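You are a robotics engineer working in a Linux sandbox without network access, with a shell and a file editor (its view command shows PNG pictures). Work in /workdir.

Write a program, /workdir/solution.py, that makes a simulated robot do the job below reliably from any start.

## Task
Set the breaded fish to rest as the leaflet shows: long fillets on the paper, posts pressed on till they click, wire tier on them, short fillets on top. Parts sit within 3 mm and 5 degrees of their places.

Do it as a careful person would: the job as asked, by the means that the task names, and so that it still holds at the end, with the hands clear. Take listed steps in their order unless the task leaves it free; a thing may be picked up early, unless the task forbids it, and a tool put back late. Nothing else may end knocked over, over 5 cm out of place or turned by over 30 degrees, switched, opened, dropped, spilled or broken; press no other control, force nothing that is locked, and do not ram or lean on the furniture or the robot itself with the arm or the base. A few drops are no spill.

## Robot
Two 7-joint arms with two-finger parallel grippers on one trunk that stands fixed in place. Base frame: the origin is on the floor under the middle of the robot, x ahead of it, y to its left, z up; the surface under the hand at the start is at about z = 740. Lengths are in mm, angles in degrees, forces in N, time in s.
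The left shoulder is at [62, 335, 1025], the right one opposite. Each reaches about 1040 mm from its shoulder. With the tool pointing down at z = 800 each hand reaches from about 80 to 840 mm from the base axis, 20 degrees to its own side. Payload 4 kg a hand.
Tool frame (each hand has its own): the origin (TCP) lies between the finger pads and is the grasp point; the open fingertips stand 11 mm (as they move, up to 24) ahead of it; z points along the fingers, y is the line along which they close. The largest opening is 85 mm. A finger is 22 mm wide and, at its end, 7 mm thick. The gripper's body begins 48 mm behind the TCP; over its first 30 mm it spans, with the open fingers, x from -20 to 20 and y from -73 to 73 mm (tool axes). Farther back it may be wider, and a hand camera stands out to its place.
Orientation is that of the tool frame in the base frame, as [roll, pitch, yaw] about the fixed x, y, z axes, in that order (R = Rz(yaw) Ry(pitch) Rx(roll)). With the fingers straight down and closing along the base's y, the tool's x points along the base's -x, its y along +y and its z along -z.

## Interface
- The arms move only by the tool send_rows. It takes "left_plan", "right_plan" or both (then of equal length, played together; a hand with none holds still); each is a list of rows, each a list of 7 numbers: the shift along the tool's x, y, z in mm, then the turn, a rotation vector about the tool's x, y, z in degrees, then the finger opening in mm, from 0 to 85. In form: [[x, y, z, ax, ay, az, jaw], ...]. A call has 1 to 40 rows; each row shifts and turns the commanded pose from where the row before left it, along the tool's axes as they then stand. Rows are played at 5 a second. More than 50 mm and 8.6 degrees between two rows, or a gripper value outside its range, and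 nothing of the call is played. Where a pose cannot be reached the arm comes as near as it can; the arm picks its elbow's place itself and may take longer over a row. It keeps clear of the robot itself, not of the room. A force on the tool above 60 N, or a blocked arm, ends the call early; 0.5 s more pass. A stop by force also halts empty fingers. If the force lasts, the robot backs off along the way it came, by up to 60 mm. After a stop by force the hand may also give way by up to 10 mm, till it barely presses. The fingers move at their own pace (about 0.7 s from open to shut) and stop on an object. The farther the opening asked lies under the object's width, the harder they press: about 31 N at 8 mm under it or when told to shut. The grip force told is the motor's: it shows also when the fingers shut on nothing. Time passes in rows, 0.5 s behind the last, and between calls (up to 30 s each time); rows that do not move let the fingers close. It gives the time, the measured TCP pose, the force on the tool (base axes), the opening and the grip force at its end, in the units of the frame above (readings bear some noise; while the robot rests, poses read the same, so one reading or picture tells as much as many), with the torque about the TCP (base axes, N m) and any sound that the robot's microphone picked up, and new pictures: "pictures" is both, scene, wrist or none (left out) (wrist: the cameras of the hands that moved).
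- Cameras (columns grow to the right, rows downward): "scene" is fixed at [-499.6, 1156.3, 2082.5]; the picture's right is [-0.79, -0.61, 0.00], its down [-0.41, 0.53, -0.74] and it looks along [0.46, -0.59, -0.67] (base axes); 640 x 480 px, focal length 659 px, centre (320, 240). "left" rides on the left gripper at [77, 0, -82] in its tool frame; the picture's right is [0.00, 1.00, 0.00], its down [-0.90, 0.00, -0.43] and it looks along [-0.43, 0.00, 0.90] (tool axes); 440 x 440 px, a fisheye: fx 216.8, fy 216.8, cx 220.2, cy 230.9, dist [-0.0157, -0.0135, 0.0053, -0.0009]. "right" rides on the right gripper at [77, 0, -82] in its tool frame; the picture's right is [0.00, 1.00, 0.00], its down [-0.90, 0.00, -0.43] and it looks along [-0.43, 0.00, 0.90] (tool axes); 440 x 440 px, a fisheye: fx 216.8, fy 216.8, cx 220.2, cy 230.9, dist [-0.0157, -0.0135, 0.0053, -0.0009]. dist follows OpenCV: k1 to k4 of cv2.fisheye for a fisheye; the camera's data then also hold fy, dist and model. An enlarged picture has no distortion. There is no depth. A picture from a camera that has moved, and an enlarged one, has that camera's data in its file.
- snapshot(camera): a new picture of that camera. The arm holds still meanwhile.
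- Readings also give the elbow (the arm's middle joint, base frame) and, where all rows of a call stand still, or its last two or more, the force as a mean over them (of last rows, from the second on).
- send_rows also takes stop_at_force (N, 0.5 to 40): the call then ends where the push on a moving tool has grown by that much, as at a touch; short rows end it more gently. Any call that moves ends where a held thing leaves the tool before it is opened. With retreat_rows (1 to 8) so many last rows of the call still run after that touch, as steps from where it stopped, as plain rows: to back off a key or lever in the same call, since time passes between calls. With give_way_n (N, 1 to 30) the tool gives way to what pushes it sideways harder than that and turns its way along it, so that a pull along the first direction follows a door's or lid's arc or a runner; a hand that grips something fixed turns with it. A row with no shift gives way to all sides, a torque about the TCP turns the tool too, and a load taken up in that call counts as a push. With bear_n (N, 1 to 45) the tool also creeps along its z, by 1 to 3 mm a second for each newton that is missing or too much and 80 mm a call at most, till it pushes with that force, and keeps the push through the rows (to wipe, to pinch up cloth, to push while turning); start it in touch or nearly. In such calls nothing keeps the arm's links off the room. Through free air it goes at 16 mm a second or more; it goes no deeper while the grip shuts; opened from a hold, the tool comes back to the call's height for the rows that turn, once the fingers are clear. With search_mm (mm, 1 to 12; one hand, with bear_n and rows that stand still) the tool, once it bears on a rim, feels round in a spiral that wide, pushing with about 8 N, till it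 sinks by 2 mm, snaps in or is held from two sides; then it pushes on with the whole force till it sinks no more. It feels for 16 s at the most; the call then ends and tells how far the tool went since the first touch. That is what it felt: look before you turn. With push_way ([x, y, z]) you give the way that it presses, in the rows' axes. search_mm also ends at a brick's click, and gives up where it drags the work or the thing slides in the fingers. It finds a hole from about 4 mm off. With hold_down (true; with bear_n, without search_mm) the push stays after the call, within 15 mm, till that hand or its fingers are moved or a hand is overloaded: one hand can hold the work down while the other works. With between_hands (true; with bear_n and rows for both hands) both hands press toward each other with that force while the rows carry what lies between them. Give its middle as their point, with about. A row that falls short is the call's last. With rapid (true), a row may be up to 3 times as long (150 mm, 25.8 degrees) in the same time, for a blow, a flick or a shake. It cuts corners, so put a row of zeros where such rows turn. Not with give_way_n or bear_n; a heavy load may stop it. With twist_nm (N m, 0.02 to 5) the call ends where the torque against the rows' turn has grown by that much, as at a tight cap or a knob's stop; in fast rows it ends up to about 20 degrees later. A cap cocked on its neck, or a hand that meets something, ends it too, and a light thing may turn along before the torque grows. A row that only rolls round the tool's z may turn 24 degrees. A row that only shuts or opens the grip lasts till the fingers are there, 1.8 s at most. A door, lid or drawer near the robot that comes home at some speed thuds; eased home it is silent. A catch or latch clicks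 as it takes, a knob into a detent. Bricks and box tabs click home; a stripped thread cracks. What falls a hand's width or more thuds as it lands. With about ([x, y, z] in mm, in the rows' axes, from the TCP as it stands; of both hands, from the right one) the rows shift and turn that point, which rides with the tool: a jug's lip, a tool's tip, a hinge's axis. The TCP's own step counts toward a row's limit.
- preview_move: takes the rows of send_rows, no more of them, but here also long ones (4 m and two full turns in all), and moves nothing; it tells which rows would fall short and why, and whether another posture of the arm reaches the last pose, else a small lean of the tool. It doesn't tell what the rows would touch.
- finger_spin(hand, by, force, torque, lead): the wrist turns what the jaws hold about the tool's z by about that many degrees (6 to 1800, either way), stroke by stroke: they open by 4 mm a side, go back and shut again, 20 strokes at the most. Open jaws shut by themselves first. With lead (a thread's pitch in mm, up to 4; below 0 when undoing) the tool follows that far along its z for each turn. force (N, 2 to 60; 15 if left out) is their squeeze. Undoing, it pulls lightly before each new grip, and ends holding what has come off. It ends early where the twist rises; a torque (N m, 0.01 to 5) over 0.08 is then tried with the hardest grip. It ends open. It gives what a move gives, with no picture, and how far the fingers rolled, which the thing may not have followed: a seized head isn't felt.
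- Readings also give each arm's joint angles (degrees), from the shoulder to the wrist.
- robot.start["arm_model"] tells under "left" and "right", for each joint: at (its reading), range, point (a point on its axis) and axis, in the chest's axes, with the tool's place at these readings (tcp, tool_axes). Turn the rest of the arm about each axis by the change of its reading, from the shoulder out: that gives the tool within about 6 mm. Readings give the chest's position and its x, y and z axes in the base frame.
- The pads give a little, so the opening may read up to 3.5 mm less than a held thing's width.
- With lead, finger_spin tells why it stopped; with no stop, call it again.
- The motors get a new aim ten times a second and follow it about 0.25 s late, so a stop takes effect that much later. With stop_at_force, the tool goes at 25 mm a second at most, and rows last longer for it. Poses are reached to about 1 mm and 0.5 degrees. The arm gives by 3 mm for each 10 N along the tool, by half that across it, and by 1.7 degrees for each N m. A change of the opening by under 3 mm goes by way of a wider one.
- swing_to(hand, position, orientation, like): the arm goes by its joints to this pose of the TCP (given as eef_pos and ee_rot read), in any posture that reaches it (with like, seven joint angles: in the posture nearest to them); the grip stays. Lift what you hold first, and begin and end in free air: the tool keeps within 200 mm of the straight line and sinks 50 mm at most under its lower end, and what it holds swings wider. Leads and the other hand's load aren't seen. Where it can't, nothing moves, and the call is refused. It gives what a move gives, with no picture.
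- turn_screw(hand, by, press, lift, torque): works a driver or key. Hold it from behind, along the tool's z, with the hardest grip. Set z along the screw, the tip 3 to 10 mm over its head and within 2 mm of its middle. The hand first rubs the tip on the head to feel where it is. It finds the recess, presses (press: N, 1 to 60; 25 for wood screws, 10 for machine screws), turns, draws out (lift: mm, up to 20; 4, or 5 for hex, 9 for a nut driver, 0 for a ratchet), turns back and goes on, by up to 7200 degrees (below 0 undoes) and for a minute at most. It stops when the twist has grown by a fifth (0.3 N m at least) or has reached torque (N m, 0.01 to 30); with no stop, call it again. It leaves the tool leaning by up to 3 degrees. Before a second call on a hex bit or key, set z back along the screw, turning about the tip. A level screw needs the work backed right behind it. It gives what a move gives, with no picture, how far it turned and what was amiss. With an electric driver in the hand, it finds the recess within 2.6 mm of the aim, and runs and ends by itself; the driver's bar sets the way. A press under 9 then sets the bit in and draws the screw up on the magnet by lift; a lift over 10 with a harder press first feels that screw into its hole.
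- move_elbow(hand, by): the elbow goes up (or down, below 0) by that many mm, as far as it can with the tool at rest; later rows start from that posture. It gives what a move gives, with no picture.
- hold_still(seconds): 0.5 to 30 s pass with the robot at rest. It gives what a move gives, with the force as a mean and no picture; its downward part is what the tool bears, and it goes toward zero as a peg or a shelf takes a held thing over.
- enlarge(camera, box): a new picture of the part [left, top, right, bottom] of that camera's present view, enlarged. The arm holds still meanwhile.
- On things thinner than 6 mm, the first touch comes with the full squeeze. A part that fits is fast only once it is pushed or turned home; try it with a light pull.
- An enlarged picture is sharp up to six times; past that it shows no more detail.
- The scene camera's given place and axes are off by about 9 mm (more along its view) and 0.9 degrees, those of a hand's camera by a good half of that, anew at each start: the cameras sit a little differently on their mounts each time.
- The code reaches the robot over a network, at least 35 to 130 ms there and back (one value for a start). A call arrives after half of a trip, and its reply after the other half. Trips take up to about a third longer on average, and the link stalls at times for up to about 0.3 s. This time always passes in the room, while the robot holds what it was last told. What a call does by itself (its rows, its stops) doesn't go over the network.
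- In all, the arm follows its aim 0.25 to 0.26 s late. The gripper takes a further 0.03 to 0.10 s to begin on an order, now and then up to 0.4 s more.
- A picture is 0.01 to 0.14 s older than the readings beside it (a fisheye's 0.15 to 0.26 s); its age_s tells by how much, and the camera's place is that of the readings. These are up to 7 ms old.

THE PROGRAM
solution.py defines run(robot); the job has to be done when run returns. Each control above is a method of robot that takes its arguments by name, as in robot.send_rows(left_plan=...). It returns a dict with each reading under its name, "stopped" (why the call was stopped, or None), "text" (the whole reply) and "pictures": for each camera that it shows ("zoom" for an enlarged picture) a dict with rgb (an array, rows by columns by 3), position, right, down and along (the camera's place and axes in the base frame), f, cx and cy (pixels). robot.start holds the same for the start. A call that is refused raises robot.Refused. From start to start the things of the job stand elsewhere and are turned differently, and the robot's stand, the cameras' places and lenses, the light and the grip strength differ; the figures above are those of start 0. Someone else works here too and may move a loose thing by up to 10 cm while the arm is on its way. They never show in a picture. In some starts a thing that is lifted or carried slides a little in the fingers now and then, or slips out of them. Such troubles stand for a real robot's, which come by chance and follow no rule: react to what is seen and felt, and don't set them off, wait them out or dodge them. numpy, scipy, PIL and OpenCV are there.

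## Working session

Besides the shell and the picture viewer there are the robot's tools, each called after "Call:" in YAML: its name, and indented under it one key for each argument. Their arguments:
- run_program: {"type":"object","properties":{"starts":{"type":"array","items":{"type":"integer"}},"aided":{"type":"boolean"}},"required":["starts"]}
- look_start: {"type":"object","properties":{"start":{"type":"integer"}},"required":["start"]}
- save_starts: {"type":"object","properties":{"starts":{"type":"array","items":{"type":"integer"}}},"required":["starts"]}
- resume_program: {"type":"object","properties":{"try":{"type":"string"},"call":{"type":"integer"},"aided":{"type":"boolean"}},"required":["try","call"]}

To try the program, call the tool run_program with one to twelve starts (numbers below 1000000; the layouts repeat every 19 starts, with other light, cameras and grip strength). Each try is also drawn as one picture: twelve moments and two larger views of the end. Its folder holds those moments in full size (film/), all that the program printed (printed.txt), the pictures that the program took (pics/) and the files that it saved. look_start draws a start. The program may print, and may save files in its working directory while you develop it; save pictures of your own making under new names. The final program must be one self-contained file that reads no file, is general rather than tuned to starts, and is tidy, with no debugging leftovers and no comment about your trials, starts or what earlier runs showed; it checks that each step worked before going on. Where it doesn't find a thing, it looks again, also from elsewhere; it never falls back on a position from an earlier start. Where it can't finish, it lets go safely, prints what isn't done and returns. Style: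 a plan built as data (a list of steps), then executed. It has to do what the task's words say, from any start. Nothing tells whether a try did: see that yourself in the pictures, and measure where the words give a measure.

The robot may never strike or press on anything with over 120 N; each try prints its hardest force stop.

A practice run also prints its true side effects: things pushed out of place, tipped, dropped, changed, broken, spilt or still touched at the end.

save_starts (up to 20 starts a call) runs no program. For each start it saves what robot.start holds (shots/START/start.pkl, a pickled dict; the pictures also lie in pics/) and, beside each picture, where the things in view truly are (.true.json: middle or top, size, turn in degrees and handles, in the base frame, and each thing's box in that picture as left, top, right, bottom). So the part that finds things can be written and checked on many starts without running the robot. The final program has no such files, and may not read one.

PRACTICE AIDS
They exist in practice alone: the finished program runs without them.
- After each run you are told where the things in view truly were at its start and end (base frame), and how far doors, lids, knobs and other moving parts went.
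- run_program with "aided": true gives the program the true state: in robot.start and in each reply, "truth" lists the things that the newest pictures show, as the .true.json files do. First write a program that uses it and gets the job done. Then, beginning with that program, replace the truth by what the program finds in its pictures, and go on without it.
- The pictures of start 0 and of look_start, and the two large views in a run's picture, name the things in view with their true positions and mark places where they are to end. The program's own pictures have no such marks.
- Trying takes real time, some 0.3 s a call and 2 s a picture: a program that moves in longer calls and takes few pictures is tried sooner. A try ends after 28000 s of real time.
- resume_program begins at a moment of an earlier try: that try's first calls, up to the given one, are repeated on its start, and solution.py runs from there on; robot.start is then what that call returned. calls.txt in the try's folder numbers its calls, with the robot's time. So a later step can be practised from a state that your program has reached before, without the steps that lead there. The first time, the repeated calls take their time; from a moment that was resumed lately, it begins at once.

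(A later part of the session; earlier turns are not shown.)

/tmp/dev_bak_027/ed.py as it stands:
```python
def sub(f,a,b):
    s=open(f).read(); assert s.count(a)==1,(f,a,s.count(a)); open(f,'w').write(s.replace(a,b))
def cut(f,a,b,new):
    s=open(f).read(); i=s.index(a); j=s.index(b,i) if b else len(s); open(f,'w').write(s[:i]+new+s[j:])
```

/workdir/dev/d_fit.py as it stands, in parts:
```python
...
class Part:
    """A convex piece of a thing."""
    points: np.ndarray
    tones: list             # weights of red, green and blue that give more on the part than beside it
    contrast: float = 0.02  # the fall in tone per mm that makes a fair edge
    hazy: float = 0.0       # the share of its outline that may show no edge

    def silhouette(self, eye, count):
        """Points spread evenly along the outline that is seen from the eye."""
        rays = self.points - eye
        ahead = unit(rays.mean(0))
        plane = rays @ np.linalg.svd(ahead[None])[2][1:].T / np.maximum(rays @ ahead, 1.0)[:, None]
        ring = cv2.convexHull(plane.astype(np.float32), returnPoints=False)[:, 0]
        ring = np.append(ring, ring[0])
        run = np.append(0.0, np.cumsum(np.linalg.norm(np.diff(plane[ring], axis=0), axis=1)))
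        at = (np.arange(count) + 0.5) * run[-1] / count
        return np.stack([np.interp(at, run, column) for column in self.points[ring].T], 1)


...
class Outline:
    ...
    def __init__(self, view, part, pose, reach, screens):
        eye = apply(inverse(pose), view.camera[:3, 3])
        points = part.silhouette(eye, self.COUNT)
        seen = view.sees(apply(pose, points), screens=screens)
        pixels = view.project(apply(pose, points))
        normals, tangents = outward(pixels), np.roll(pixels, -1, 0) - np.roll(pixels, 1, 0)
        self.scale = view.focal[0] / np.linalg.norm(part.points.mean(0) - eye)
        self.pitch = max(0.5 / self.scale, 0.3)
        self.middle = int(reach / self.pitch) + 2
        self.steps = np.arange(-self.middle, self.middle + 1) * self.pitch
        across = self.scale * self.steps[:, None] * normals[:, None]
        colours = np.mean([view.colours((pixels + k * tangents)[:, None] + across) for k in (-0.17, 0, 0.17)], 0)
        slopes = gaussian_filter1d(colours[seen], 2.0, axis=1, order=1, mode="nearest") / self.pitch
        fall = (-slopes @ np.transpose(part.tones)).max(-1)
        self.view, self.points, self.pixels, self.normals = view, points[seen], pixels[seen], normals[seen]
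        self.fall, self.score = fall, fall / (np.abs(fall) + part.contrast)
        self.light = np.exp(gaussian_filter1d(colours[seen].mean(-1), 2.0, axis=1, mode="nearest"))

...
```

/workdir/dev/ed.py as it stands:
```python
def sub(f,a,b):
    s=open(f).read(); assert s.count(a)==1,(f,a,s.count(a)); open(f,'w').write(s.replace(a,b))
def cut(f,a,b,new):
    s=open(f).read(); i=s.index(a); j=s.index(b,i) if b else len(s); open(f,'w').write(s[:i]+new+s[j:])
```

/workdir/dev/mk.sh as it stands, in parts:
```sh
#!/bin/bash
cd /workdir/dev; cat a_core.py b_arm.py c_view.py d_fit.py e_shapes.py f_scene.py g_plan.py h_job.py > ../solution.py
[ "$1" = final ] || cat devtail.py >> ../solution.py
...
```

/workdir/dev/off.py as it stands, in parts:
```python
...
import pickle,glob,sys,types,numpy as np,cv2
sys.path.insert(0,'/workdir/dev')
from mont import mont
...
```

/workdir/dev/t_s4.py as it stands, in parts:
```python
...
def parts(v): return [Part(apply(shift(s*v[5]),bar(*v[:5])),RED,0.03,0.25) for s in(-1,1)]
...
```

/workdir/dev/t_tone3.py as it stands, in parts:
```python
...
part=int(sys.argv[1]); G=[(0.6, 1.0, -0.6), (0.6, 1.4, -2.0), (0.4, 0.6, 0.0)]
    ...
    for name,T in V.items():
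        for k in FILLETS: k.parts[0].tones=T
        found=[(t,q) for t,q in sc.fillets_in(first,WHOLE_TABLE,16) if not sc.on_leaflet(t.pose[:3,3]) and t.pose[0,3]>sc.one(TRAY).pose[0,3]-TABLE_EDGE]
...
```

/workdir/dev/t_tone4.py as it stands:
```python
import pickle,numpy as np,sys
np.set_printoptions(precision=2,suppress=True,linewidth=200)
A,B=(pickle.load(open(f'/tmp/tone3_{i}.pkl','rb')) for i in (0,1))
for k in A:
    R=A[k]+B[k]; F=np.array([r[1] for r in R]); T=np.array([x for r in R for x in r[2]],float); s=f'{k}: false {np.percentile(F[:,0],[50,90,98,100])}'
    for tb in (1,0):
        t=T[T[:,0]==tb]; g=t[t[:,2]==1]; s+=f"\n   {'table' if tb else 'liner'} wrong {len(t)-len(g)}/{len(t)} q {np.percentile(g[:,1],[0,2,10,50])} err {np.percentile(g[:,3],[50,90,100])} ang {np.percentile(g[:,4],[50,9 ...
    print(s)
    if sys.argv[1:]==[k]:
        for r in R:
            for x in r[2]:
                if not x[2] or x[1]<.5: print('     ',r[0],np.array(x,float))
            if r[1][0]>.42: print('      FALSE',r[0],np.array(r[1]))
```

View /workdir/my/a.png

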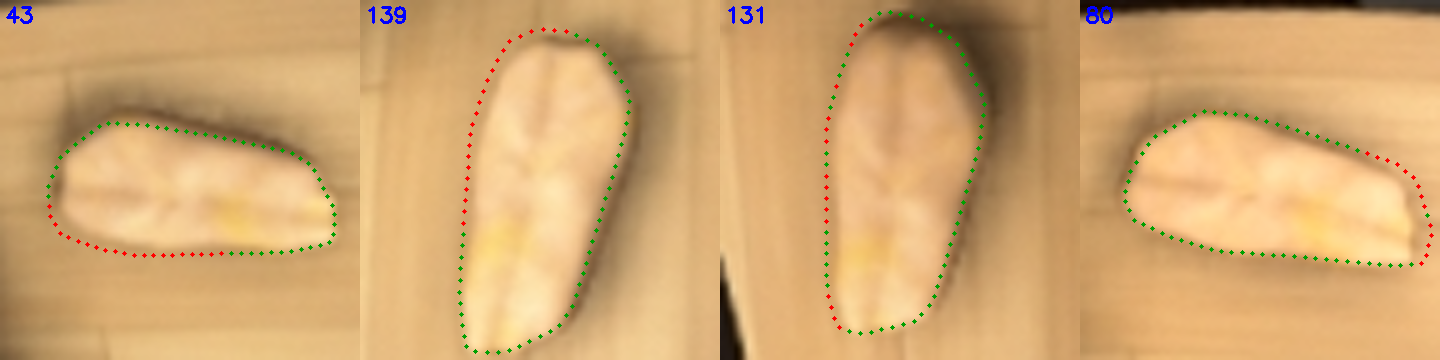

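```bash
cd /workdir/dev; export OMP_NUM_THREADS=1 OPENBLAS_NUM_THREADS=1; cat > /tmp/e1.py <<'E'
import sys; sys.path.insert(0,'/workdir/dev')
from ed import *
sub('d_fit.py','''    hazy: float = 0.0       # the share of its outline that may show no edge
''','''    hazy: float = 0.0       # the share of its outline that may show no edge
    shade: float = 0.0      # how far inside its outline the edge shows
''')
sub('d_fit.py','self.scale * self.steps[:, None] * normals','self.scale * (self.steps[:, None] - part.shade) * normals')
sub('t_tone3.py','k.parts[0].tones=T','k.parts[0].tones,k.parts[0].shade=T')
E
python3 /tmp/e1.py
V='{"f0.7":(GOLDEN,.7),"f1.2":(GOLDEN,1.2),"f1.7":(GOLDEN,1.7),"f2.2":(GOLDEN,2.2),"old1.2":(G,1.2),"old1.7":(G,1.7)}'
timeout 570 python3 t_tone3.py 0 "$V" & timeout 570 python3 t_tone3.py 1 "$V"; wait; python3 t_tone4.py f1.2
```

```text
f0.7: false [0.31 0.39 0.46 0.55]
   table wrong 0/114 q [0.51 0.59 0.64 0.69] err [1.13 1.95 3.71] ang [0.62 1.63 3.29]
   liner wrong 5/374 q [0.52 0.57 0.6  0.64] err [1.57 2.73 4.5 ] ang [0.9  2.59 4.3 ]
f1.2: false [0.3  0.4  0.49 0.54]
   table wrong 0/114 q [0.54 0.61 0.64 0.7 ] err [0.99 1.67 2.88] ang [0.38 1.11 1.82]
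   liner wrong 5/374 q [0.52 0.57 0.59 0.64] err [1.86 2.96 4.48] ang [0.82 2.38 4.77]
      FALSE 016_start103 [  0.54 403.   595.   740.  ]
      016_start95 [   0.    0.    0.    0.    0.  379. -334.]
      FALSE 019_start225 [  0.43 266.   557.   740.  ]
      022_start230 [   0.    0.    0.    0.    0.  429. -334.]
      FALSE 027_start292 [   0.43  676.   -424.    752.  ]
      FALSE 027_start294 [  0.49 357.   565.   740.  ]
      016_start104 [   0.    0.    0.    0.    0.  471. -352.]
      025_start266 [   0.    0.    0.    0.    0.  379. -334.]
      025_start268 [   0.    0.    0.    0.    0.  429. -334.]
      FALSE 027_start293 [  0.49 404.   622.   740.  ]
f1.7: false [0.3  0.4  0.48 0.57]
   table wrong 0/114 q [0.56 0.61 0.63 0.7 ] err [1.05 1.69 2.73] ang [0.33 0.87 1.9 ]
   liner wrong 5/374 q [0.49 0.56 0.59 0.63] err [1.95 3.03 4.4 ] ang [0.63 2.19 4.21]
f2.2: false [0.3  0.39 0.47 0.56]
   table wrong 0/114 q [0.55 0.58 0.61 0.69] err [1.09 1.9  2.99] ang [0.39 1.13 2.51]
   liner wrong 5/374 q [0.47 0.55 0.57 0.62] err [1.97 2.96 3.99] ang [0.54 1.6  3.82]
old1.2: false [0.27 0.35 0.45 0.53]
   table wrong 0/114 q [0.51 0.53 0.55 0.62] err [1.3  2.28 2.98] ang [0.64 1.81 3.08]
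   liner wrong 5/374 q [0.52 0.56 0.58 0.62] err [1.93 3.02 4.85] ang [0.82 2.65 5.16]
old1.7: false [0.27 0.36 0.44 0.51]
   table wrong 0/114 q [0.51 0.53 0.55 0.62] err [1.19 2.07 2.84] ang [0.46 1.44 2.65]
   liner wrong 5/374 q [0.49 0.55 0.57 0.62] err [2.05 3.07 4.44] ang [0.65 2.23 4.73]
```

```bash
cd /workdir/dev; ls; cat f_scene.py
```

```text
a_core.py
an.py
b_arm.py
c_view.py
cam.py
d_fit.py
devtail.py
e_shapes.py
ed.py
exp_tier.py
f_scene.py
g_plan.py
h_job.py
inject.py
inject2.py
inject3.py
inject4.py
leaf.py
mk.sh
mkcal.py
mkset.py
mont.py
mounts.pkl
off.py
p1.py
p2.py
p3.py
p4.py
p5.py
probe_base.py
pv.py
rec.py
sets.py
show.py
solution_018.py
solution_025.py
solution_027.py
stock.py
t_a.py
t_ad.py
t_askew.py
t_b.py
t_cal.py
t_cal2.py
t_cal3.py
t_det.py
t_det2.py
t_det3.py
t_det4.py
t_det5.py
t_det6.py
t_droop.py
t_e.py
t_e2.py
t_e3.py
t_edge.py
t_end.py
t_flip.py
t_h.py
t_ik.py
t_j.py
t_jt.py
t_l2.py
t_l3.py
t_lf.py
t_ly.py
t_m2.py
t_m3.py
t_m4.py
t_m5.py
t_m6.py
t_m7.py
t_model.py
t_mos.py
t_mv.py
t_n.py
t_order.py
t_p2.py
t_pic.py
t_plan.py
t_post.py
t_pp.py
t_pr.py
t_pr2.py
t_prof.py
t_pv.py
t_pw.py
t_px.py
t_py.py
t_pz.py
t_q.py
t_q2.py
t_q3.py
t_q4.py
t_q5.py
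t_rel.py
t_rob0.py
t_rob1.py
t_rob2.py
t_rob3.py
t_roll.py
t_route.py
t_s1.py
t_s10.py
t_s2.py
t_s3.py
t_s4.py
t_s5.py
t_s6.py
t_s7.py
t_s8.py
t_s9.py
t_scan.py
t_sl.py
t_sl2.py
t_slide.py
t_stat.py
t_sum.py
t_sw.py
t_sw2.py
t_tone1.py
t_tone2.py
t_tone3.py
t_tone4.py
t_tone5.py
t_tone6.py
t_tq.py
t_tr.py
t_truth.py
t_w.py
truth.py
truth018.txt
truth025.txt
# ---------------------------------------------------------------- what stands on the table

WHOLE_TABLE = (190.0, -680.0), (920.0, 820.0)
FIRST_ROOM = np.array([-585.0, 945.0])  # the hands stay between these values of y till the tray is found,
ROOM = np.array([-380.0, 1150.0])       # and then between these distances to the left of its middle
TABLE_EDGE = 215.0                      # the table begins this far before the tray's middle
LYING = turn(y=82.0) @ shift(z=-27.5)


def nearest(views, pose, most=3):
    """The views that show a place best."""
    views = [view for view in views if view.sees(apply(pose, block(12, 12, 10))).mean() > 0.7] or list(views)
    views.sort(key=lambda view: apart(view.camera, pose))
    return [view for view in views[:most] if apart(view.camera, pose) < apart(views[0].camera, pose) + 170.0]


def stray(kind, a, b):
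    """How far any point of a thing lies from itself at two poses."""
    return np.linalg.norm(apply(a, kind.cloud) - apply(b, kind.cloud), axis=1).max()


def around(pose, distance):
    return pose[:2, 3] - distance, pose[:2, 3] + distance


class Relief:
    """How high the things stand, mm by mm, each taken as wider than it is by a spare margin."""

    LOW, SIZE = np.array([100.0, -800.0]), np.array([1000, 1800])

    def __init__(self, things, room, spare):
        right, left = np.clip(room - self.LOW[1], 1, self.SIZE[1] - 1).astype(int)
        self.heights = np.full(self.SIZE[::-1], np.inf, np.float32)
        self.heights[right:left] = TABLE
        slabs = [apply(thing.pose, skin(box + np.outer([-spare, spare], [1, 1, 0]), np.inf))
                 for thing in things for box in thing.kind.boxes]
        for slab in sorted(slabs, key=lambda corners: corners[:, 2].max()):
            ring = cv2.convexHull(np.rint(16 * (slab[:, :2] - self.LOW)).astype(np.int32))
            cv2.fillConvexPoly(self.heights, ring, float(slab[:, 2].max()), shift=4)

    def hits(self, points):
        """How many of the points lie in or under something."""
        columns, rows = np.clip(np.rint(points[:, :2] - self.LOW).astype(int), 0, self.SIZE - 1).T
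        return np.count_nonzero(points[:, 2] < self.heights[rows, columns])

    def admits(self, tool, jaw):
        """Whether the hand can come straight down to this pose."""
        cloud = hand_cloud(round(jaw))
        points = apply(tool, cloud)
        return not self.hits(points) and points[cloud[:, 2] < -40.0, 2].min() > TABLE + 14.0


class Scene:
    """The things that have been found, and the ways to find them."""

    def __init__(self, things=()):
        self.things = list(things)
        self.doubted = []  # things that a near look did not bear out
        self.snags = []    # poses of the tool that the fingers could not get down to

    def all(self, *kinds):
        return [thing for thing in self.things if thing.kind in kinds]

    def one(self, kind, place=None):
        return next((thing for thing in self.all(kind) if place in (None, thing.place)), None)

    @property
    def missing(self):
        counts = {TRAY: 1, LONG: 4, POST: 4, TIER: 1, SHORT: 4}
        return [kind for kind, count in counts.items() if len(self.all(kind)) < count]

    @property
    def screens(self):
        return self.all(TRAY, PAN)

    @property
    def levels(self):
        """About how high fillets may lie."""
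        return [TABLE + 10.0] + [TABLE + TIER_SEAT] * bool(self.one(TIER, 0))

    @property
    def ceiling(self):
        """The height above which a hand or its load passes over everything but the leaflet."""
        return max([TABLE + 80.0] + [t.cloud[:, 2].max() for t in self.things if t.kind is not LEAFLET]) + 22.0

    def spot(self, kind, number):
        """The pose of a place in the frame of the pan."""
        if kind is POST:
            return shift(*STUDS[number], SEAT)
        if kind is TIER:
            return shift(z=TIER_SEAT)
        if kind is LONG:
            return shift(SLOTS[number], 0.0, PAPER)
        play = inverse(self.one(PAN).pose) @ (self.one(TIER, 0) or self.one(PAN)).pose
        return shift(SLOTS[number] + play[0, 3] / 2, play[1, 3] / 2, TIER_SEAT + WIRES)

    def support(self, x, y):
        """The height at which a fillet rests there."""
        tier, pan, tray = self.one(TIER, 0), self.one(PAN), self.one(TRAY)
        floors = ((tier, 150, 93, TIER_SEAT + WIRES), (pan, 160, 104, PAPER), (tray, 157, 170, LINER))
        return TABLE + next((z for thing, a, b, z in floors if thing and thing.covers([x, y, 0.0], a, b)), 0.0)

    def relief(self, without=None, spare=1.0):
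        room = ROOM + self.one(TRAY).pose[1, 3] if self.one(TRAY) else FIRST_ROOM
        return Relief([thing for thing in self.things if thing is not without], room, spare)

    # -- finding

    def rough_poses(self, kind, views, area):
        """Where outlines from above suggest the pan, the tray, the tier or the leaflet."""
        if kind is LEAFLET:
            strip, behind = Part(block(210, 25, 0.0), COLD), (self.one(PAN).pose[0, 3] + 60.0, area[0][1])
            places = scan([strip], views, TABLE + np.array([0, 15, 30]), range(-130, -49, 3), behind, area[1], 25)
            return [flat(x, y, TABLE, yaw) @ shift(y=-20.0) for x, y, yaw in places]
        feet = [TABLE + BOARD] + [TABLE + TIER_SEAT] * bool(self.one(POST, len(STUDS) - 1)) if kind is TIER else [TABLE]
        height, yaws, poses = kind.parts[0].points[:, 2].mean(), range(-224, -44, 2), []
        for foot in feet:
            places = scan(kind.parts, views, [foot + height], yaws, *area, 4)
            for view in views if kind is PAN else ():  # till the cameras are calibrated, their views may not agree
                places += scan(kind.parts, [view], foot + height + np.array([-12, 0, 12]), yaws, *area, 1)
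            poses += [flat(x, y, foot, yaw) for x, y, yaw in places]
        return poses

    @staticmethod
    def askew_poses(views, area):
        """Where its two handles, found one by one, suggest a tier that does not lie level."""
        parts, handles = [replace(TIER.parts[0], points=HANDLE - 36.0 * UP)], []
        for height in TABLE + np.arange(30.0, 150.0, 16.0):
            for x, y, yaw in scan(parts, views, [height], range(0, 180, 10), *area, 3):
                pose = flat(x, y, height, yaw)
                for reach in (14.0, 7.0):
                    pose, quality = fit(parts, pose, nearest(views, pose, 4), (0, 1, 2, 3, 5), reach)
                if quality > TIER.sure and all(mismatch(pose, handle)[0] > 4.0 for handle in handles):
                    handles.append(pose)
        for a, b in itertools.combinations(handles, 2):
            if abs(mismatch(a, b)[0] - 280.0) < 10.0:
                along = unit((b - a)[:3, 3])
                normal = unit(np.cross(along, a[:3, 1] + b[:3, 1] * np.sign(a[:, 1] @ b[:, 1])))
                normal *= np.sign(normal[2])
                pose = (a + b) / 2
                pose[:3, :3] = np.stack([along, np.cross(normal, along), normal], 1)
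                yield pose @ shift(z=-36.0)

    def find_large(self, kind, views, area=WHOLE_TABLE):
        """Look for the pan, the tray, the tier or the leaflet, and note where it is."""
        def best(poses):
            fits = [self.weigh(Thing(kind, pose), nearest(views, pose, 4)) for pose in poses]
            return max(fits, key=lambda found: found[1], default=(None, 0.0))

        pose, quality = best(self.rough_poses(kind, views, area))
        if quality < kind.sure and kind is TIER:
            pose, quality = best(self.askew_poses(views, area))
        if quality < kind.sure:
            return None
        if not self.one(kind):
            self.things.append(Thing(kind, pose))
        thing = self.one(kind)
        thing.pose = pose if pose[:, 0] @ thing.pose[:, 0] > 0.0 else pose @ turn(z=180.0)
        return thing

    def weigh(self, thing, views):
        """Like refit, for a large thing at a rough place, and for cameras that may not yet agree."""
        kind = thing.kind
        pose, quality = self.refit(thing, views, 14.0)
        if kind is TIER:
            return pose, min(fit([handle], pose, views, (2,), 1.0)[1] for handle in kind.parts)
        screens = self.all(TRAY) if kind is LEAFLET else [thing] * (kind is PAN)
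        whole = [replace(part, hazy=0.1) for part in kind.parts]
        starts = [fit(whole, pose, [view], (0, 1, 2, 5), 20.0, screens)[0] for view in views]
        fits = [fit(whole, start, [view], (0, 1, 2, 5), 7.0, screens)[1] for start, view in zip(starts, views)]
        alone = np.mean(sorted(fits)[-2:])
        return pose, (max(quality, alone) + alone) / 2

    def refit(self, thing, views, reach=7.0):
        """The pose near the known one that fits these views best, and its quality."""
        kind, pose, free = thing.kind, thing.pose, LEVEL
        parts, screens = kind.parts, [other for other in self.screens if other.kind is not kind]
        if kind is PAN:
            screens = [thing]
        elif kind is TIER:
            free = ANY_WAY if len(views) > 1 and thing.place is None else LEVEL
        elif thing.propped and len(views) > 1:
            pose, quality = fit(parts, pose, views, ANY_WAY, reach, screens)
            roll = np.degrees(np.arctan2(pose[2, 0], pose[2, 2]))  # an outline tells too little of it
            return pose @ shift(z=10.0) @ turn(y=roll) @ shift(z=-10.0), quality
        elif thing.fallen:
            parts, free, screens = parts + [PIN], (0, 1, 2, 3, 4) if len(views) > 1 else (0, 1, 2), self.all(TRAY)
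        elif kind is POST:
            free = (0, 1)
            if len(views) > 1:
                pose = fit(parts, pose, views, (0, 1, 2), reach, screens)[0]
                x, y, z = pose[:3, 3]
                pose = raised(pose, min(self.support(x, y) - z, TABLE + BOARD - z, key=abs))
        return fit(parts, pose, views, free, reach, screens)

    def either_way(self, fillet, views, reach=7.0):
        """Like refit, but the fillet may also lie the other way round."""
        turned = Thing(fillet.kind, fillet.pose @ turn(z=180.0))
        return max((self.refit(each, views, reach) for each in (fillet, turned)), key=lambda found: found[1])

    def fillets_in(self, views, area, most):
        """What looks like a fillet in the area, with its quality."""
        found = []
        for kind, level in itertools.product(FILLETS, self.levels):
            for x, y, yaw in scan(kind.parts, views, [level + 8.0], range(0, 360, 8), *area, most, 2.5):
                pose = flat(x, y, self.support(x, y), yaw)
                if abs(pose[2, 3] - level) < 25.0:
                    pose, quality = self.either_way(Thing(kind, pose), nearest(views, pose))
                    found.append((Thing(kind, pose), quality + 0.04 * (kind is LONG)))
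        return found

    def propped_in(self, views, kind):
        """What looks like a fillet that rests on a rim or on another fillet, with its quality."""
        found = []
        for level in self.levels:
            for x, y, yaw in scan(kind.parts, views, [level + 25.0], range(0, 360, 8), *WHOLE_TABLE, 12, 2.5):
                fillet = Thing(kind, flat(x, y, level + 14.0, yaw) @ turn(x=1.0))
                near = nearest(views, fillet.pose, 4)
                for reach in (14.0, 7.0):
                    fillet.pose, quality = self.either_way(fillet, near, reach)
                found.append((fillet, quality - 0.08 - 0.2 * (len(near) < 2)))
        return found

    def posts_in(self, views, area):
        """What looks like a standing or a fallen post in the area, with its quality."""
        def known(points):
            rims = [(PAN, (167, 111), (122, 90)), (TRAY, (166, 178), (141, 154))]
            hidden = [t.covers(points, *out) & ~t.covers(points, *inner) for k, out, inner in rims for t in self.all(k)]
            return np.any(hidden + [self.on_leaflet(points)], 0)

        feet = [place[:2] for place in scan(POST.parts, views, [TABLE + 4.0], [0.0], *area, 8)]
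        spots = [spot for spot in dark_spots(views, *area, known)[:14] if np.hypot(*(feet - spot).T).min() > 6.0]
        found = []
        for x, y in [foot for foot in feet if not known([*foot, TABLE])] + spots:
            near = nearest(views, shift(x, y, TABLE + 20.0), 4)
            pose, quality = self.refit(Thing(POST, shift(x, y, self.support(x, y) + 3.0)), near, 9.0)
            if quality < POST.sure:
                guesses = [flat(x, y, self.support(x, y) + 13.0, yaw) @ LYING for yaw in range(0, 360, 30)]
                fits = sorted((self.refit(Thing(POST, guess), near, 12.0) for guess in guesses), key=lambda f: -f[1])
                fits = [self.refit(Thing(POST, guess), near) for guess, _ in fits[:3]]
                pose, quality = max([(pose, quality)] + [(p, q - 0.08) for p, q in fits], key=lambda each: each[1])
            found.append((Thing(POST, pose), quality - 0.1 * (len(near) < 2)))
        return found + self.posts_on_paper(views)

    def posts_on_paper(self, views):
        """What looks like a post that has rolled between the long fillets, with its quality."""
        pan, found = self.one(PAN), []
        lying = replace(POST.parts[0], points=apply(LYING, POST.parts[0].points))
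        for x, y, yaw in scan([lying], views, [TABLE + 16.0], range(0, 180, 12), *around(pan.pose, 200.0), 3):
            for way in (0.0, 180.0) * bool(pan.covers([x, y, TABLE], 122, 90)):
                post = Thing(POST, flat(x, y, TABLE + 17.0, yaw + way) @ LYING)
                for reach in (12.0, 7.0):
                    post.pose, quality = self.refit(post, nearest(views, post.pose, 4), reach)
                found.append((post, quality - 0.04))
        return found

    def on_leaflet(self, points):
        leaflet = self.one(LEAFLET)
        if not leaflet:
            return np.zeros(np.shape(points)[:-1], bool)
        return Thing(LEAFLET, leaflet.pose @ shift(y=200.0)).covers(points, 235, 208)

    def admit(self, found, strict):
        """Note those of the things found that are new, the surest first."""
        def doubted(thing):
            off_table = any(thing.pose[0, 3] < tray.pose[0, 3] - TABLE_EDGE for tray in self.all(TRAY))
            return off_table or any(map(thing.overlaps, self.doubted))

        def rank(thing, quality):
            on_wires = thing.pose[2, 3] > TABLE + TIER_SEAT  # it may be what shows through from below
            return 0.2 * doubted(thing) + 0.15 * on_wires - quality

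        for thing, quality in sorted(found, key=lambda each: rank(*each)):
            new = not any(map(thing.overlaps, self.all(POST, *FILLETS)))
            wanted = len(self.all(thing.kind)) < 4 and not self.on_leaflet(thing.pose[:3, 3])
            sure = quality > thing.kind.sure + 0.06 and not doubted(thing)
            if new and wanted and (sure if strict else quality > thing.kind.sure - 0.04):
                self.things.append(thing)

    def take_stock(self, views, strict):
        """Find anew everything that is not on the stand."""
        self.things = [thing for thing in self.things if thing.place is not None or thing.kind in (PAN, TRAY, LEAFLET)]
        for kind in (TRAY, LEAFLET) if self.one(TIER, 0) else (TRAY, LEAFLET, TIER):
            self.find_large(kind, views)
        self.admit(self.fillets_in(views, WHOLE_TABLE, 16), strict)
        for kind in self.missing:
            if kind is POST:
                self.admit(self.posts_in(views, WHOLE_TABLE), strict)
            elif kind in FILLETS and not strict:
                self.admit(self.propped_in(views, kind), strict)

    def confirm(self, thing, views):
        """Bring a thing's pose up to date where it is plainly seen near its known place."""
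        pose, quality = (self.either_way if thing.kind in FILLETS else self.refit)(thing, views)
        if quality > thing.kind.sure + 0.05:
            thing.pose = pose
        return quality > thing.kind.sure + 0.05

    def follow(self, thing, views):
        """Look for a thing at and round its known place. False if it is gone."""
        kind, area = thing.kind, around(thing.pose, 190.0)
        if kind is not PAN and self.confirm(thing, views):  # the rim of the pan could pass for the edge of its paper
            return True
        if kind in (PAN, TIER):
            return bool(self.find_large(kind, views, around(thing.pose, 330.0)))
        others = [other for other in self.all(LONG, SHORT, POST) if other is not thing]
        found = self.fillets_in(views, area, 10) if kind in FILLETS else self.posts_in(views, area)
        fits = [(new.pose, quality) for new, quality in found
                if new.kind is kind and not any(map(new.overlaps, others))]
        pose, quality = self.refit(thing, views)
        pose, quality = max(fits + [(pose, quality + 0.07)], key=lambda each: each[1])
        if quality > kind.sure:
            thing.pose = pose
        return quality > kind.sure

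    def move_stand(self, change):
        """Note that the pan has moved, and with it all that has been set on it."""
        for thing in self.things:
            if thing.kind is PAN or thing.place is not None:
                thing.pose = change @ thing.pose
```

```bash
cd /workdir/dev; for f in a_core b_arm c_view d_fit e_shapes f_scene g_plan h_job; do diff /tmp/dev_bak_027/$f.py $f.py; done; cat mk.sh; cat /tmp/v.py
```

```text
13a14
>     shade: float = 0.0      # how far inside its outline the edge shows
55c56
<         across = self.scale * self.steps[:, None] * normals[:, None]
---
>         across = self.scale * (self.steps[:, None] - part.shade) * normals[:, None]
10c10
< GOLDEN = [(0.6, 1.0, -0.6), (0.6, 1.4, -2.0), (0.4, 0.6, 0.0)]
---
> GOLDEN = [(0.6, 1.0, -0.6), (0.6, 1.4, -2.0), (0.4, 0.6, 0.0), (4.0, -3.5, 0.7)]  # the last one shows against wood
266c266,267
<             return any(map(thing.overlaps, self.doubted))
---
>             off_table = any(thing.pose[0, 3] < tray.pose[0, 3] - TABLE_EDGE for tray in self.all(TRAY))
>             return off_table or any(map(thing.overlaps, self.doubted))
286a287
>             self.scene.doubted.append(replace(thing))
#!/bin/bash
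cd /workdir/dev; cat a_core.py b_arm.py c_view.py d_fit.py e_shapes.py f_scene.py g_plan.py h_job.py > ../solution.py
[ "$1" = final ] || cat devtail.py >> ../solution.py
case "$1" in inject*) cat $1.py >> ../solution.py;; esac
python3 -c "import ast;ast.parse(open('/workdir/solution.py').read())"; wc -l ../solution.py
import sys; sys.path.insert(0,'/workdir/dev')
from pv import *
sc,first,views=clean('027_start292',400); by={v.call:v for v in views}
T=Thing(SHORT,flat(402,-64,740,-10)); ims=[]
for c in (43,139,131,80):
    v=by[c]; p,q=sc.refit(T,[v]); o=Outline(v,SHORT.parts[0],p,6,[]); r,s=36,5
    u=v.project(np.array([402,-64,750.])).astype(int); im=crop(v,[402,-64,750],r,s)
    for px,sco in zip(o.pixels,o.score[:,o.middle]): cv2.circle(im,tuple(np.rint((px-u+r+.5)*s-.5).astype(int).tolist()),2,(0,160,0) if sco>.45 else (255,0,0),-1)
    ims.append(im); print(c,round(q,2),'steps',o.steps[::2].round(1)); print('  low third',np.sort(o.score,0)[:24].mean(0)[::2])
sheet(ims)
```

```bash
cd /workdir/dev; cat d_fit.py e_shapes.py
```

```text
# ---------------------------------------------------------------- fitting shapes to pictures

LEVEL = (0, 1, 5)
ANY_WAY = (0, 1, 2, 3, 4, 5)


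@dataclass(eq=False)
class Part:
    """A convex piece of a thing."""
    points: np.ndarray
    tones: list             # weights of red, green and blue that give more on the part than beside it
    contrast: float = 0.02  # the fall in tone per mm that makes a fair edge
    hazy: float = 0.0       # the share of its outline that may show no edge
    shade: float = 0.0      # how far inside its outline the edge shows

    def silhouette(self, eye, count):
        """Points spread evenly along the outline that is seen from the eye."""
        rays = self.points - eye
        ahead = unit(rays.mean(0))
        plane = rays @ np.linalg.svd(ahead[None])[2][1:].T / np.maximum(rays @ ahead, 1.0)[:, None]
        ring = cv2.convexHull(plane.astype(np.float32), returnPoints=False)[:, 0]
        ring = np.append(ring, ring[0])
        run = np.append(0.0, np.cumsum(np.linalg.norm(np.diff(plane[ring], axis=0), axis=1)))
        at = (np.arange(count) + 0.5) * run[-1] / count
        return np.stack([np.interp(at, run, column) for column in self.points[ring].T], 1)


def outward(ring):
    """The outward normals of a closed line in a plane."""
    normals = unit(np.roll(ring, -1, 0) - np.roll(ring, 1, 0))[:, ::-1] * [1, -1]
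    return normals * np.sign(np.sum(normals * (ring - ring.mean(0))))


def nudged(pose, change, free=ANY_WAY):
    """The pose shifted along, and turned about, those of its own six axes that are free."""
    full = np.zeros(6)
    full[list(free)] = change
    return pose @ shift(*full[:3]) @ turn(*full[3:])


class Outline:
    """The edges that one view shows near the outline that a part has at a pose."""

    COUNT = 72

    def __init__(self, view, part, pose, reach, screens):
        eye = apply(inverse(pose), view.camera[:3, 3])
        points = part.silhouette(eye, self.COUNT)
        seen = view.sees(apply(pose, points), screens=screens)
        pixels = view.project(apply(pose, points))
        normals, tangents = outward(pixels), np.roll(pixels, -1, 0) - np.roll(pixels, 1, 0)
        self.scale = view.focal[0] / np.linalg.norm(part.points.mean(0) - eye)
        self.pitch = max(0.5 / self.scale, 0.3)
        self.middle = int(reach / self.pitch) + 2
        self.steps = np.arange(-self.middle, self.middle + 1) * self.pitch
        across = self.scale * (self.steps[:, None] - part.shade) * normals[:, None]
        colours = np.mean([view.colours((pixels + k * tangents)[:, None] + across) for k in (-0.17, 0, 0.17)], 0)
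        slopes = gaussian_filter1d(colours[seen], 2.0, axis=1, order=1, mode="nearest") / self.pitch
        fall = (-slopes @ np.transpose(part.tones)).max(-1)
        self.view, self.points, self.pixels, self.normals = view, points[seen], pixels[seen], normals[seen]
        self.fall, self.score = fall, fall / (np.abs(fall) + part.contrast)
        self.light = np.exp(gaussian_filter1d(colours[seen].mean(-1), 2.0, axis=1, mode="nearest"))

    def offsets(self, pose):
        """How far outward, in mm, the outline's points lie at another pose."""
        return np.sum((self.view.project(apply(pose, self.points)) - self.pixels) * self.normals, 1) / self.scale

    def support(self, offsets):
        """The strength of the edges at rows of such offsets."""
        columns = np.clip(np.rint(offsets / self.pitch).astype(int) + self.middle, 0, 2 * self.middle)
        return self.score[np.arange(len(self.score)), columns]

    def edges(self):
        """The offset of the strongest edge at each point, and a weight from 0 to 1 for it."""
        rough = (self.fall * (1 - 0.5 * (self.steps / self.steps[-1]) ** 2)).argmax(1)
        linear = self.fall * self.light
        best = (linear * (np.abs(np.arange(len(self.steps)) - rough[:, None]) < 4))[:, 1:-1].argmax(1) + 1
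        rows = np.arange(len(best))
        before, peak, after = (linear[rows, best + k] for k in (-1, 0, 1))
        bend = np.maximum(2 * peak - before - after, 1e-6)
        offsets = self.steps[best] + self.pitch * np.clip((after - before) / (2 * bend), -1, 1)
        return offsets, np.maximum(self.score[rows, best], 0.0)


def fit(parts, pose, views, free=LEVEL, reach=8.0, screens=()):
    """Move the pose till the parts' outlines lie on edges. Returns it and a quality up to 1."""
    points = np.concatenate([part.points for part in parts])
    levers = np.linalg.norm(np.cross(points[:, None], np.eye(3)), axis=2).max(0)
    units = np.append(np.ones(3), np.minimum(57.3 / levers, 1.5))[list(free)]
    tries = np.random.default_rng(0).uniform(-1, 1, (1500, len(free)))
    for span in (reach, reach / 2, 0.0, 0.0, 0.0):
        outlines = [Outline(view, part, pose, 1.5 * span + 2.5, screens) for view in views for part in parts]
        count = sum(len(outline.points) for outline in outlines)
        if count < 25:
            return pose, 0.0
        slopes = [np.stack([o.offsets(nudged(pose, step, free)) for step in np.diag(units)]) for o in outlines]
        if span:
            votes = sum(o.support(span * tries @ slope).sum(1) for o, slope in zip(outlines, slopes))
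            change = span * tries[votes.argmax()]
        else:
            offsets, weights = (np.concatenate(column) for column in zip(*(o.edges() for o in outlines)))
            slope, change = np.concatenate(slopes, 1), np.zeros(len(free))
            for _ in range(5):
                weighed = slope * weights / (1 + (change @ slope - offsets) ** 2)
                change = np.linalg.solve(weighed @ slope.T + 0.3 * np.eye(len(free)), weighed @ offsets)
        pose = nudged(pose, change * units, free)
    support = np.concatenate([o.support(change @ slope) for o, slope in zip(outlines, slopes)])
    skipped = int(parts[0].hazy * count)
    return pose, float(np.sort(support)[skipped:skipped + count // 3].mean())


def scan(parts, views, heights, yaws, low, high, most, inset=0.0):
    """The likeliest places (x, y, yaw) of parts between two corners, by their outlines from above."""
    rings = [part.silhouette(1e4 * UP, 160)[:, :2] for part in parts]
    cell = 2.0 if np.abs(rings).max() < 100 else 4.0
    xs, ys = (a + cell * np.arange(next_fast_len(int((b - a) / cell))) for a, b in zip(low, high))
    fields, total = np.zeros((len(parts), len(ys), len(xs)), np.complex64), 0.04 * len(heights)
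    for view, height in itertools.product(views, heights):
        image, weight = view.overhead(xs, ys, height)
        total = total + weight
        for field, part in zip(fields, parts):
            down, along = np.gradient(cv2.GaussianBlur(image @ np.float32(part.tones[0]), (0, 0), 0.8), cell)
            field -= weight * (along + 1j * down) / (np.hypot(along, down) + 0.4 * part.contrast)
    spectra = fft2(fields / total)
    best, best_yaw = np.full(fields.shape[1:], -1.0), np.zeros(fields.shape[1:])
    for yaw in yaws:
        kernels = np.zeros_like(fields)
        for kernel, ring in zip(kernels, rings):
            ring = ring @ turn(z=yaw)[:2, :2].T
            normals = outward(ring)
            bends = gaussian_filter1d(np.linalg.norm(normals - np.roll(normals, 1, 0), axis=1), 4, mode="wrap")
            weights = bends / bends.sum() + 0.7 / len(ring) if inset else np.ones(len(ring))
            cells = np.rint((ring - inset * normals) / cell).astype(int)
            np.add.at(kernel, (cells[:, 1], cells[:, 0]), normals @ [1, 1j] * weights / weights.sum())
        score = ifft2((spectra * fft2(kernels).conj()).mean(0)).real
        best_yaw[score > best] = yaw
        best = np.maximum(best, score)
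    places = []
    for _ in range(most):
        row, column = np.unravel_index(best.argmax(), best.shape)
        places.append((xs[column], ys[row], best_yaw[row, column]))
        cv2.circle(best, (int(column), int(row)), 9, -1.0, -1)
    return places


def dark_spots(views, low, high, known):
    """The middles (x, y) of small things that look black from every side, but for known black places."""
    cell = 2.0
    xs, ys = (np.arange(a, b, cell) for a, b in zip(low, high))
    images, weights = zip(*(view.overhead(xs, ys, TABLE + 16.0) for view in views))
    useful = np.array(weights) > np.maximum(0.4 * np.max(weights, 0), 0.01)
    red = np.where(useful, np.array(images)[..., 0], 0.0).max(0)
    usual = np.percentile(red[red > 0], 70)
    red = cv2.GaussianBlur(np.where(red > 0, red, usual).astype(np.float32), (0, 0), 1.0)
    small, large = (cv2.getStructuringElement(cv2.MORPH_ELLIPSE, (size, size)) for size in (4, 17))
    surround = cv2.morphologyEx(red, cv2.MORPH_CLOSE, large)
    darkness = (surround - red) * (surround > usual - 0.9) * ~known(lattice(xs, ys))
    spots = cv2.morphologyEx((darkness > 0.55).astype(np.uint8), cv2.MORPH_OPEN, small)
    count, labels, _, middles = cv2.connectedComponentsWithStats(spots)
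    order = sorted(range(1, count), key=lambda label: -darkness[labels == label].sum())
    return [np.array(low) + cell * middles[label] for label in order]


def calibrate(arm, views, pan):
    """Find how the arm's camera sits on its mount, from views of the paper. False if they disagree."""
    def placed(values):
        arm.eye = nudged(eye, values[:6])
        return Thing(PAN, nudged(pan.pose, values[6:9], LEVEL))

    def errors(values):
        pose = placed(values).pose
        misses = [weight * (outline.offsets(pose) - offset + values[9] / outline.scale)
                  for outline, (offset, weight) in zip(outlines, edges)]
        return np.concatenate(misses + [values[:3] / 30, values[3:6] / 4, values[9:] * reach ** 2 / 3])

    eye, values = arm.eye, np.zeros(10)
    for reach in (18.0, 12.0, 8.0, 5.0, 3.0, 2.5):
        seen = placed(values)
        outlines = [Outline(view, PAN.parts[0], seen.pose, reach, [seen]) for view in views]
        edges = [outline.edges() for outline in outlines]
        values = least_squares(errors, values, loss="soft_l1" if reach > 5 else "cauchy", f_scale=reach / 8).x
    misfits = [np.median(np.abs(offset) + 3 * (weight < 0.5)) for offset, weight in edges if len(offset) > 20]
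    agreed = len(misfits) > 2 and np.percentile(misfits, 75) < 0.9
    pan.pose = placed(values * agreed).pose
    return agreed


# ---------------------------------------------------------------- the things of the job

TABLE = 740.0
PAPER, LINER, BOARD, SEAT, TIER_SEAT, WIRES = 6.4, 12.0, 8.0, 7.0, 62.5, 6.0  # heights of what things rest on
SLOTS = (-90.0, -30.0, 30.0, 90.0)  # along the pan, for either kind of fillet
STUDS = tuple(itertools.product((-140.0, 140.0), (83.0, -83.0)))

BRIGHT, DARK = [(0.33, 0.33, 0.33)], [(-0.33, -0.33, -0.33)]
WARM, COLD, RED = [(1.0, 0.0, -1.0)], [(-1.0, 0.0, 1.0)], [(0.6, -0.6, 0.0)]
GOLDEN = [(0.6, 1.0, -0.6), (0.6, 1.4, -2.0), (0.4, 0.6, 0.0), (4.0, -3.5, 0.7)]  # the last one shows against wood


@dataclass(eq=False)
class Kind:
    name: str
    parts: list         # what the cameras see of it
    boxes: np.ndarray   # what is solid of it: low and high corners
    sure: float         # the quality of a fit from which it counts as seen
    width: float = 0.0  # what the fingers read when they hold it

    @cached_property
    def cloud(self):
        """Points all over the solid boxes."""
        return np.concatenate([skin(box, 3.0 if np.abs(self.boxes).max() < 100 else 8.0) for box in self.boxes])


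@dataclass(eq=False)
class Thing:
    kind: Kind
    pose: np.ndarray
    place: int = None  # the number of the place that it is given to
    laid: int = 0      # how often it has been set down there

    @property
    def fallen(self):
        return self.kind is POST and tilt_of(self.pose) > 20.0

    @property
    def propped(self):
        """Whether it is a fillet that rests on a rim or on another fillet."""
        return self.kind in FILLETS and tilt_of(self.pose) > 0.1

    @property
    def cloud(self):
        return apply(self.pose, self.kind.cloud)

    def covers(self, points, half_x, half_y):
        """Which points lie over a rectangle round the thing's middle."""
        return (np.abs(apply(inverse(self.pose), points)[..., :2]) < [half_x, half_y]).all(-1)

    def overlaps(self, other):
        """Whether the two take up much the same room."""
        middles = [apply(thing.pose, thing.kind.boxes.mean(1)) for thing in (self, other)]
        return np.linalg.norm((middles[0][:, None] - middles[1]) * [1.0, 1.0, 1.4], axis=2).min() < 19.0


def block(half_x, half_y, *heights):
    return np.array(list(itertools.product((-half_x, half_x), (-half_y, half_y), heights)), float)


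def lathe(*rings):
    """A round body from its rings along z: (radius, height)."""
    angles = np.linspace(0, 2 * np.pi, 24, endpoint=False)
    return np.array([(r * np.cos(a), r * np.sin(a), z) for r, z in rings for a in angles])


def walls(half_x, half_y, thickness, height):
    x, y = half_x - thickness, half_y - thickness
    return np.array([[[-half_x, y, 0], [half_x, half_y, height]], [[-half_x, -half_y, 0], [half_x, -y, height]],
                     [[x, -half_y, 0], [half_x, half_y, height]], [[-half_x, -half_y, 0], [-x, half_y, height]]])


def fillet_kind(name, sections):
    """A fillet from its rounded cross-sections, from head to tail: (y, left, right, bottom, top)."""
    angles = np.linspace(0, 2 * np.pi, 16, endpoint=False)
    across, up = (np.sign(v) * np.abs(v) ** (2 / 3) / 2 + 0.5 for v in (np.cos(angles), np.sin(angles)))
    points = [np.stack([left + (right - left) * across, np.full(16, y), low + (top - low) * up], 1)
              for y, left, right, low, top in sections]
    boxes = [[[(a[1] + b[1]) / 2, a[0], 0], [(a[2] + b[2]) / 2, b[0], max(a[4], b[4])]]
             for a, b in zip(sections, sections[1:])]
    return Kind(name, [Part(np.concatenate(points), GOLDEN)], np.array(boxes, float), 0.44, 38.5)


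LONG = fillet_kind("long fillet", [
    (-68.6, -2.7, 2.4, 4.8, 11.6), (-58.1, -16, 15.6, 1, 15.5), (-42.1, -21.4, 20.9, 0, 17.5),
    (-20.1, -19.7, 19.6, 0, 20.4), (7.9, -17.5, 18.2, 0, 19.9), (39.9, -16.4, 17.2, 0, 15),
    (61.9, -9.6, 11.8, 1, 13.1), (67.9, -7.7, 6.6, 1.9, 10.7)])
SHORT = fillet_kind("short fillet", [
    (-43.9, -0.5, 9.5, 7.8, 10.9), (-38.9, -9.9, 15.2, 0.9, 16.1), (-26, -19.4, 18.3, 0.9, 18.1),
    (-13.6, -19.7, 19.7, 3.2, 17.1), (5.7, -17.1, 17.2, 0.9, 16), (29.6, -13.5, 15.5, 0.2, 15.7),
    (35.9, -10.1, 14.6, 0.7, 12.3), (43.2, 2.5, 12.3, 2.9, 8.9)])
FILLETS = (LONG, SHORT)
PAN = Kind("pan", [Part(block(125.8, 93.9, PAPER), BRIGHT, 0.04, 0.25)], walls(162.5, 106, 5, 19.5), 0.5)
TRAY = Kind("tray", [Part(block(161.5, 173.5, 29.0), COLD, 0.02, 0.25), Part(block(146.5, 159, LINER), WARM)],
            walls(158, 170.5, 5, 32), 0.33)
POST = Kind("post", [Part(lathe((9.5, 0.7), (9.5, 55.5)), DARK, 0.1, 0.35)],
            np.array([[[-8, -8, 0], [8, 8, 55]], [[-3, -3, 55], [3, 3, 72]]], float), 0.45, 19.0)
PIN = Part(lathe((3.5, 55), (3.5, 66), (1.0, 72)), BRIGHT + COLD, 0.1)
FOOT = Part(lathe((9.5, 0.7), (9.5, 8)), DARK, 0.1, 0.5)
HANDLE = np.concatenate([block(6.4, 26.5, 32.3, 40.5), block(3.3, 29.6, 32.3, 40.5), block(3.3, 26.5, 29.2, 43.6)])
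TIER = Kind("tier", [Part(apply(shift(x), HANDLE), RED, 0.03, 0.25) for x in (-140, 140)],
            np.array([[[-150, -93, 0], [150, 93, WIRES]], [[-147, -40, 0], [-133, 40, 43]],
                      [[133, -40, 0], [147, 40, 43]]], float), 0.45, 13.0)
LEAFLET = Kind("leaflet", [Part(np.array([[x, y, 2.04 * y] for x in (-210, 210) for y in (0, 130)]), COLD, 0.02, 0.3)],
               np.array([[[-212, 13 * k, 26.5 * k], [212, 193 - 6 * k, 26.5 * (k + 1)]] for k in range(10)]), 0.3)
```

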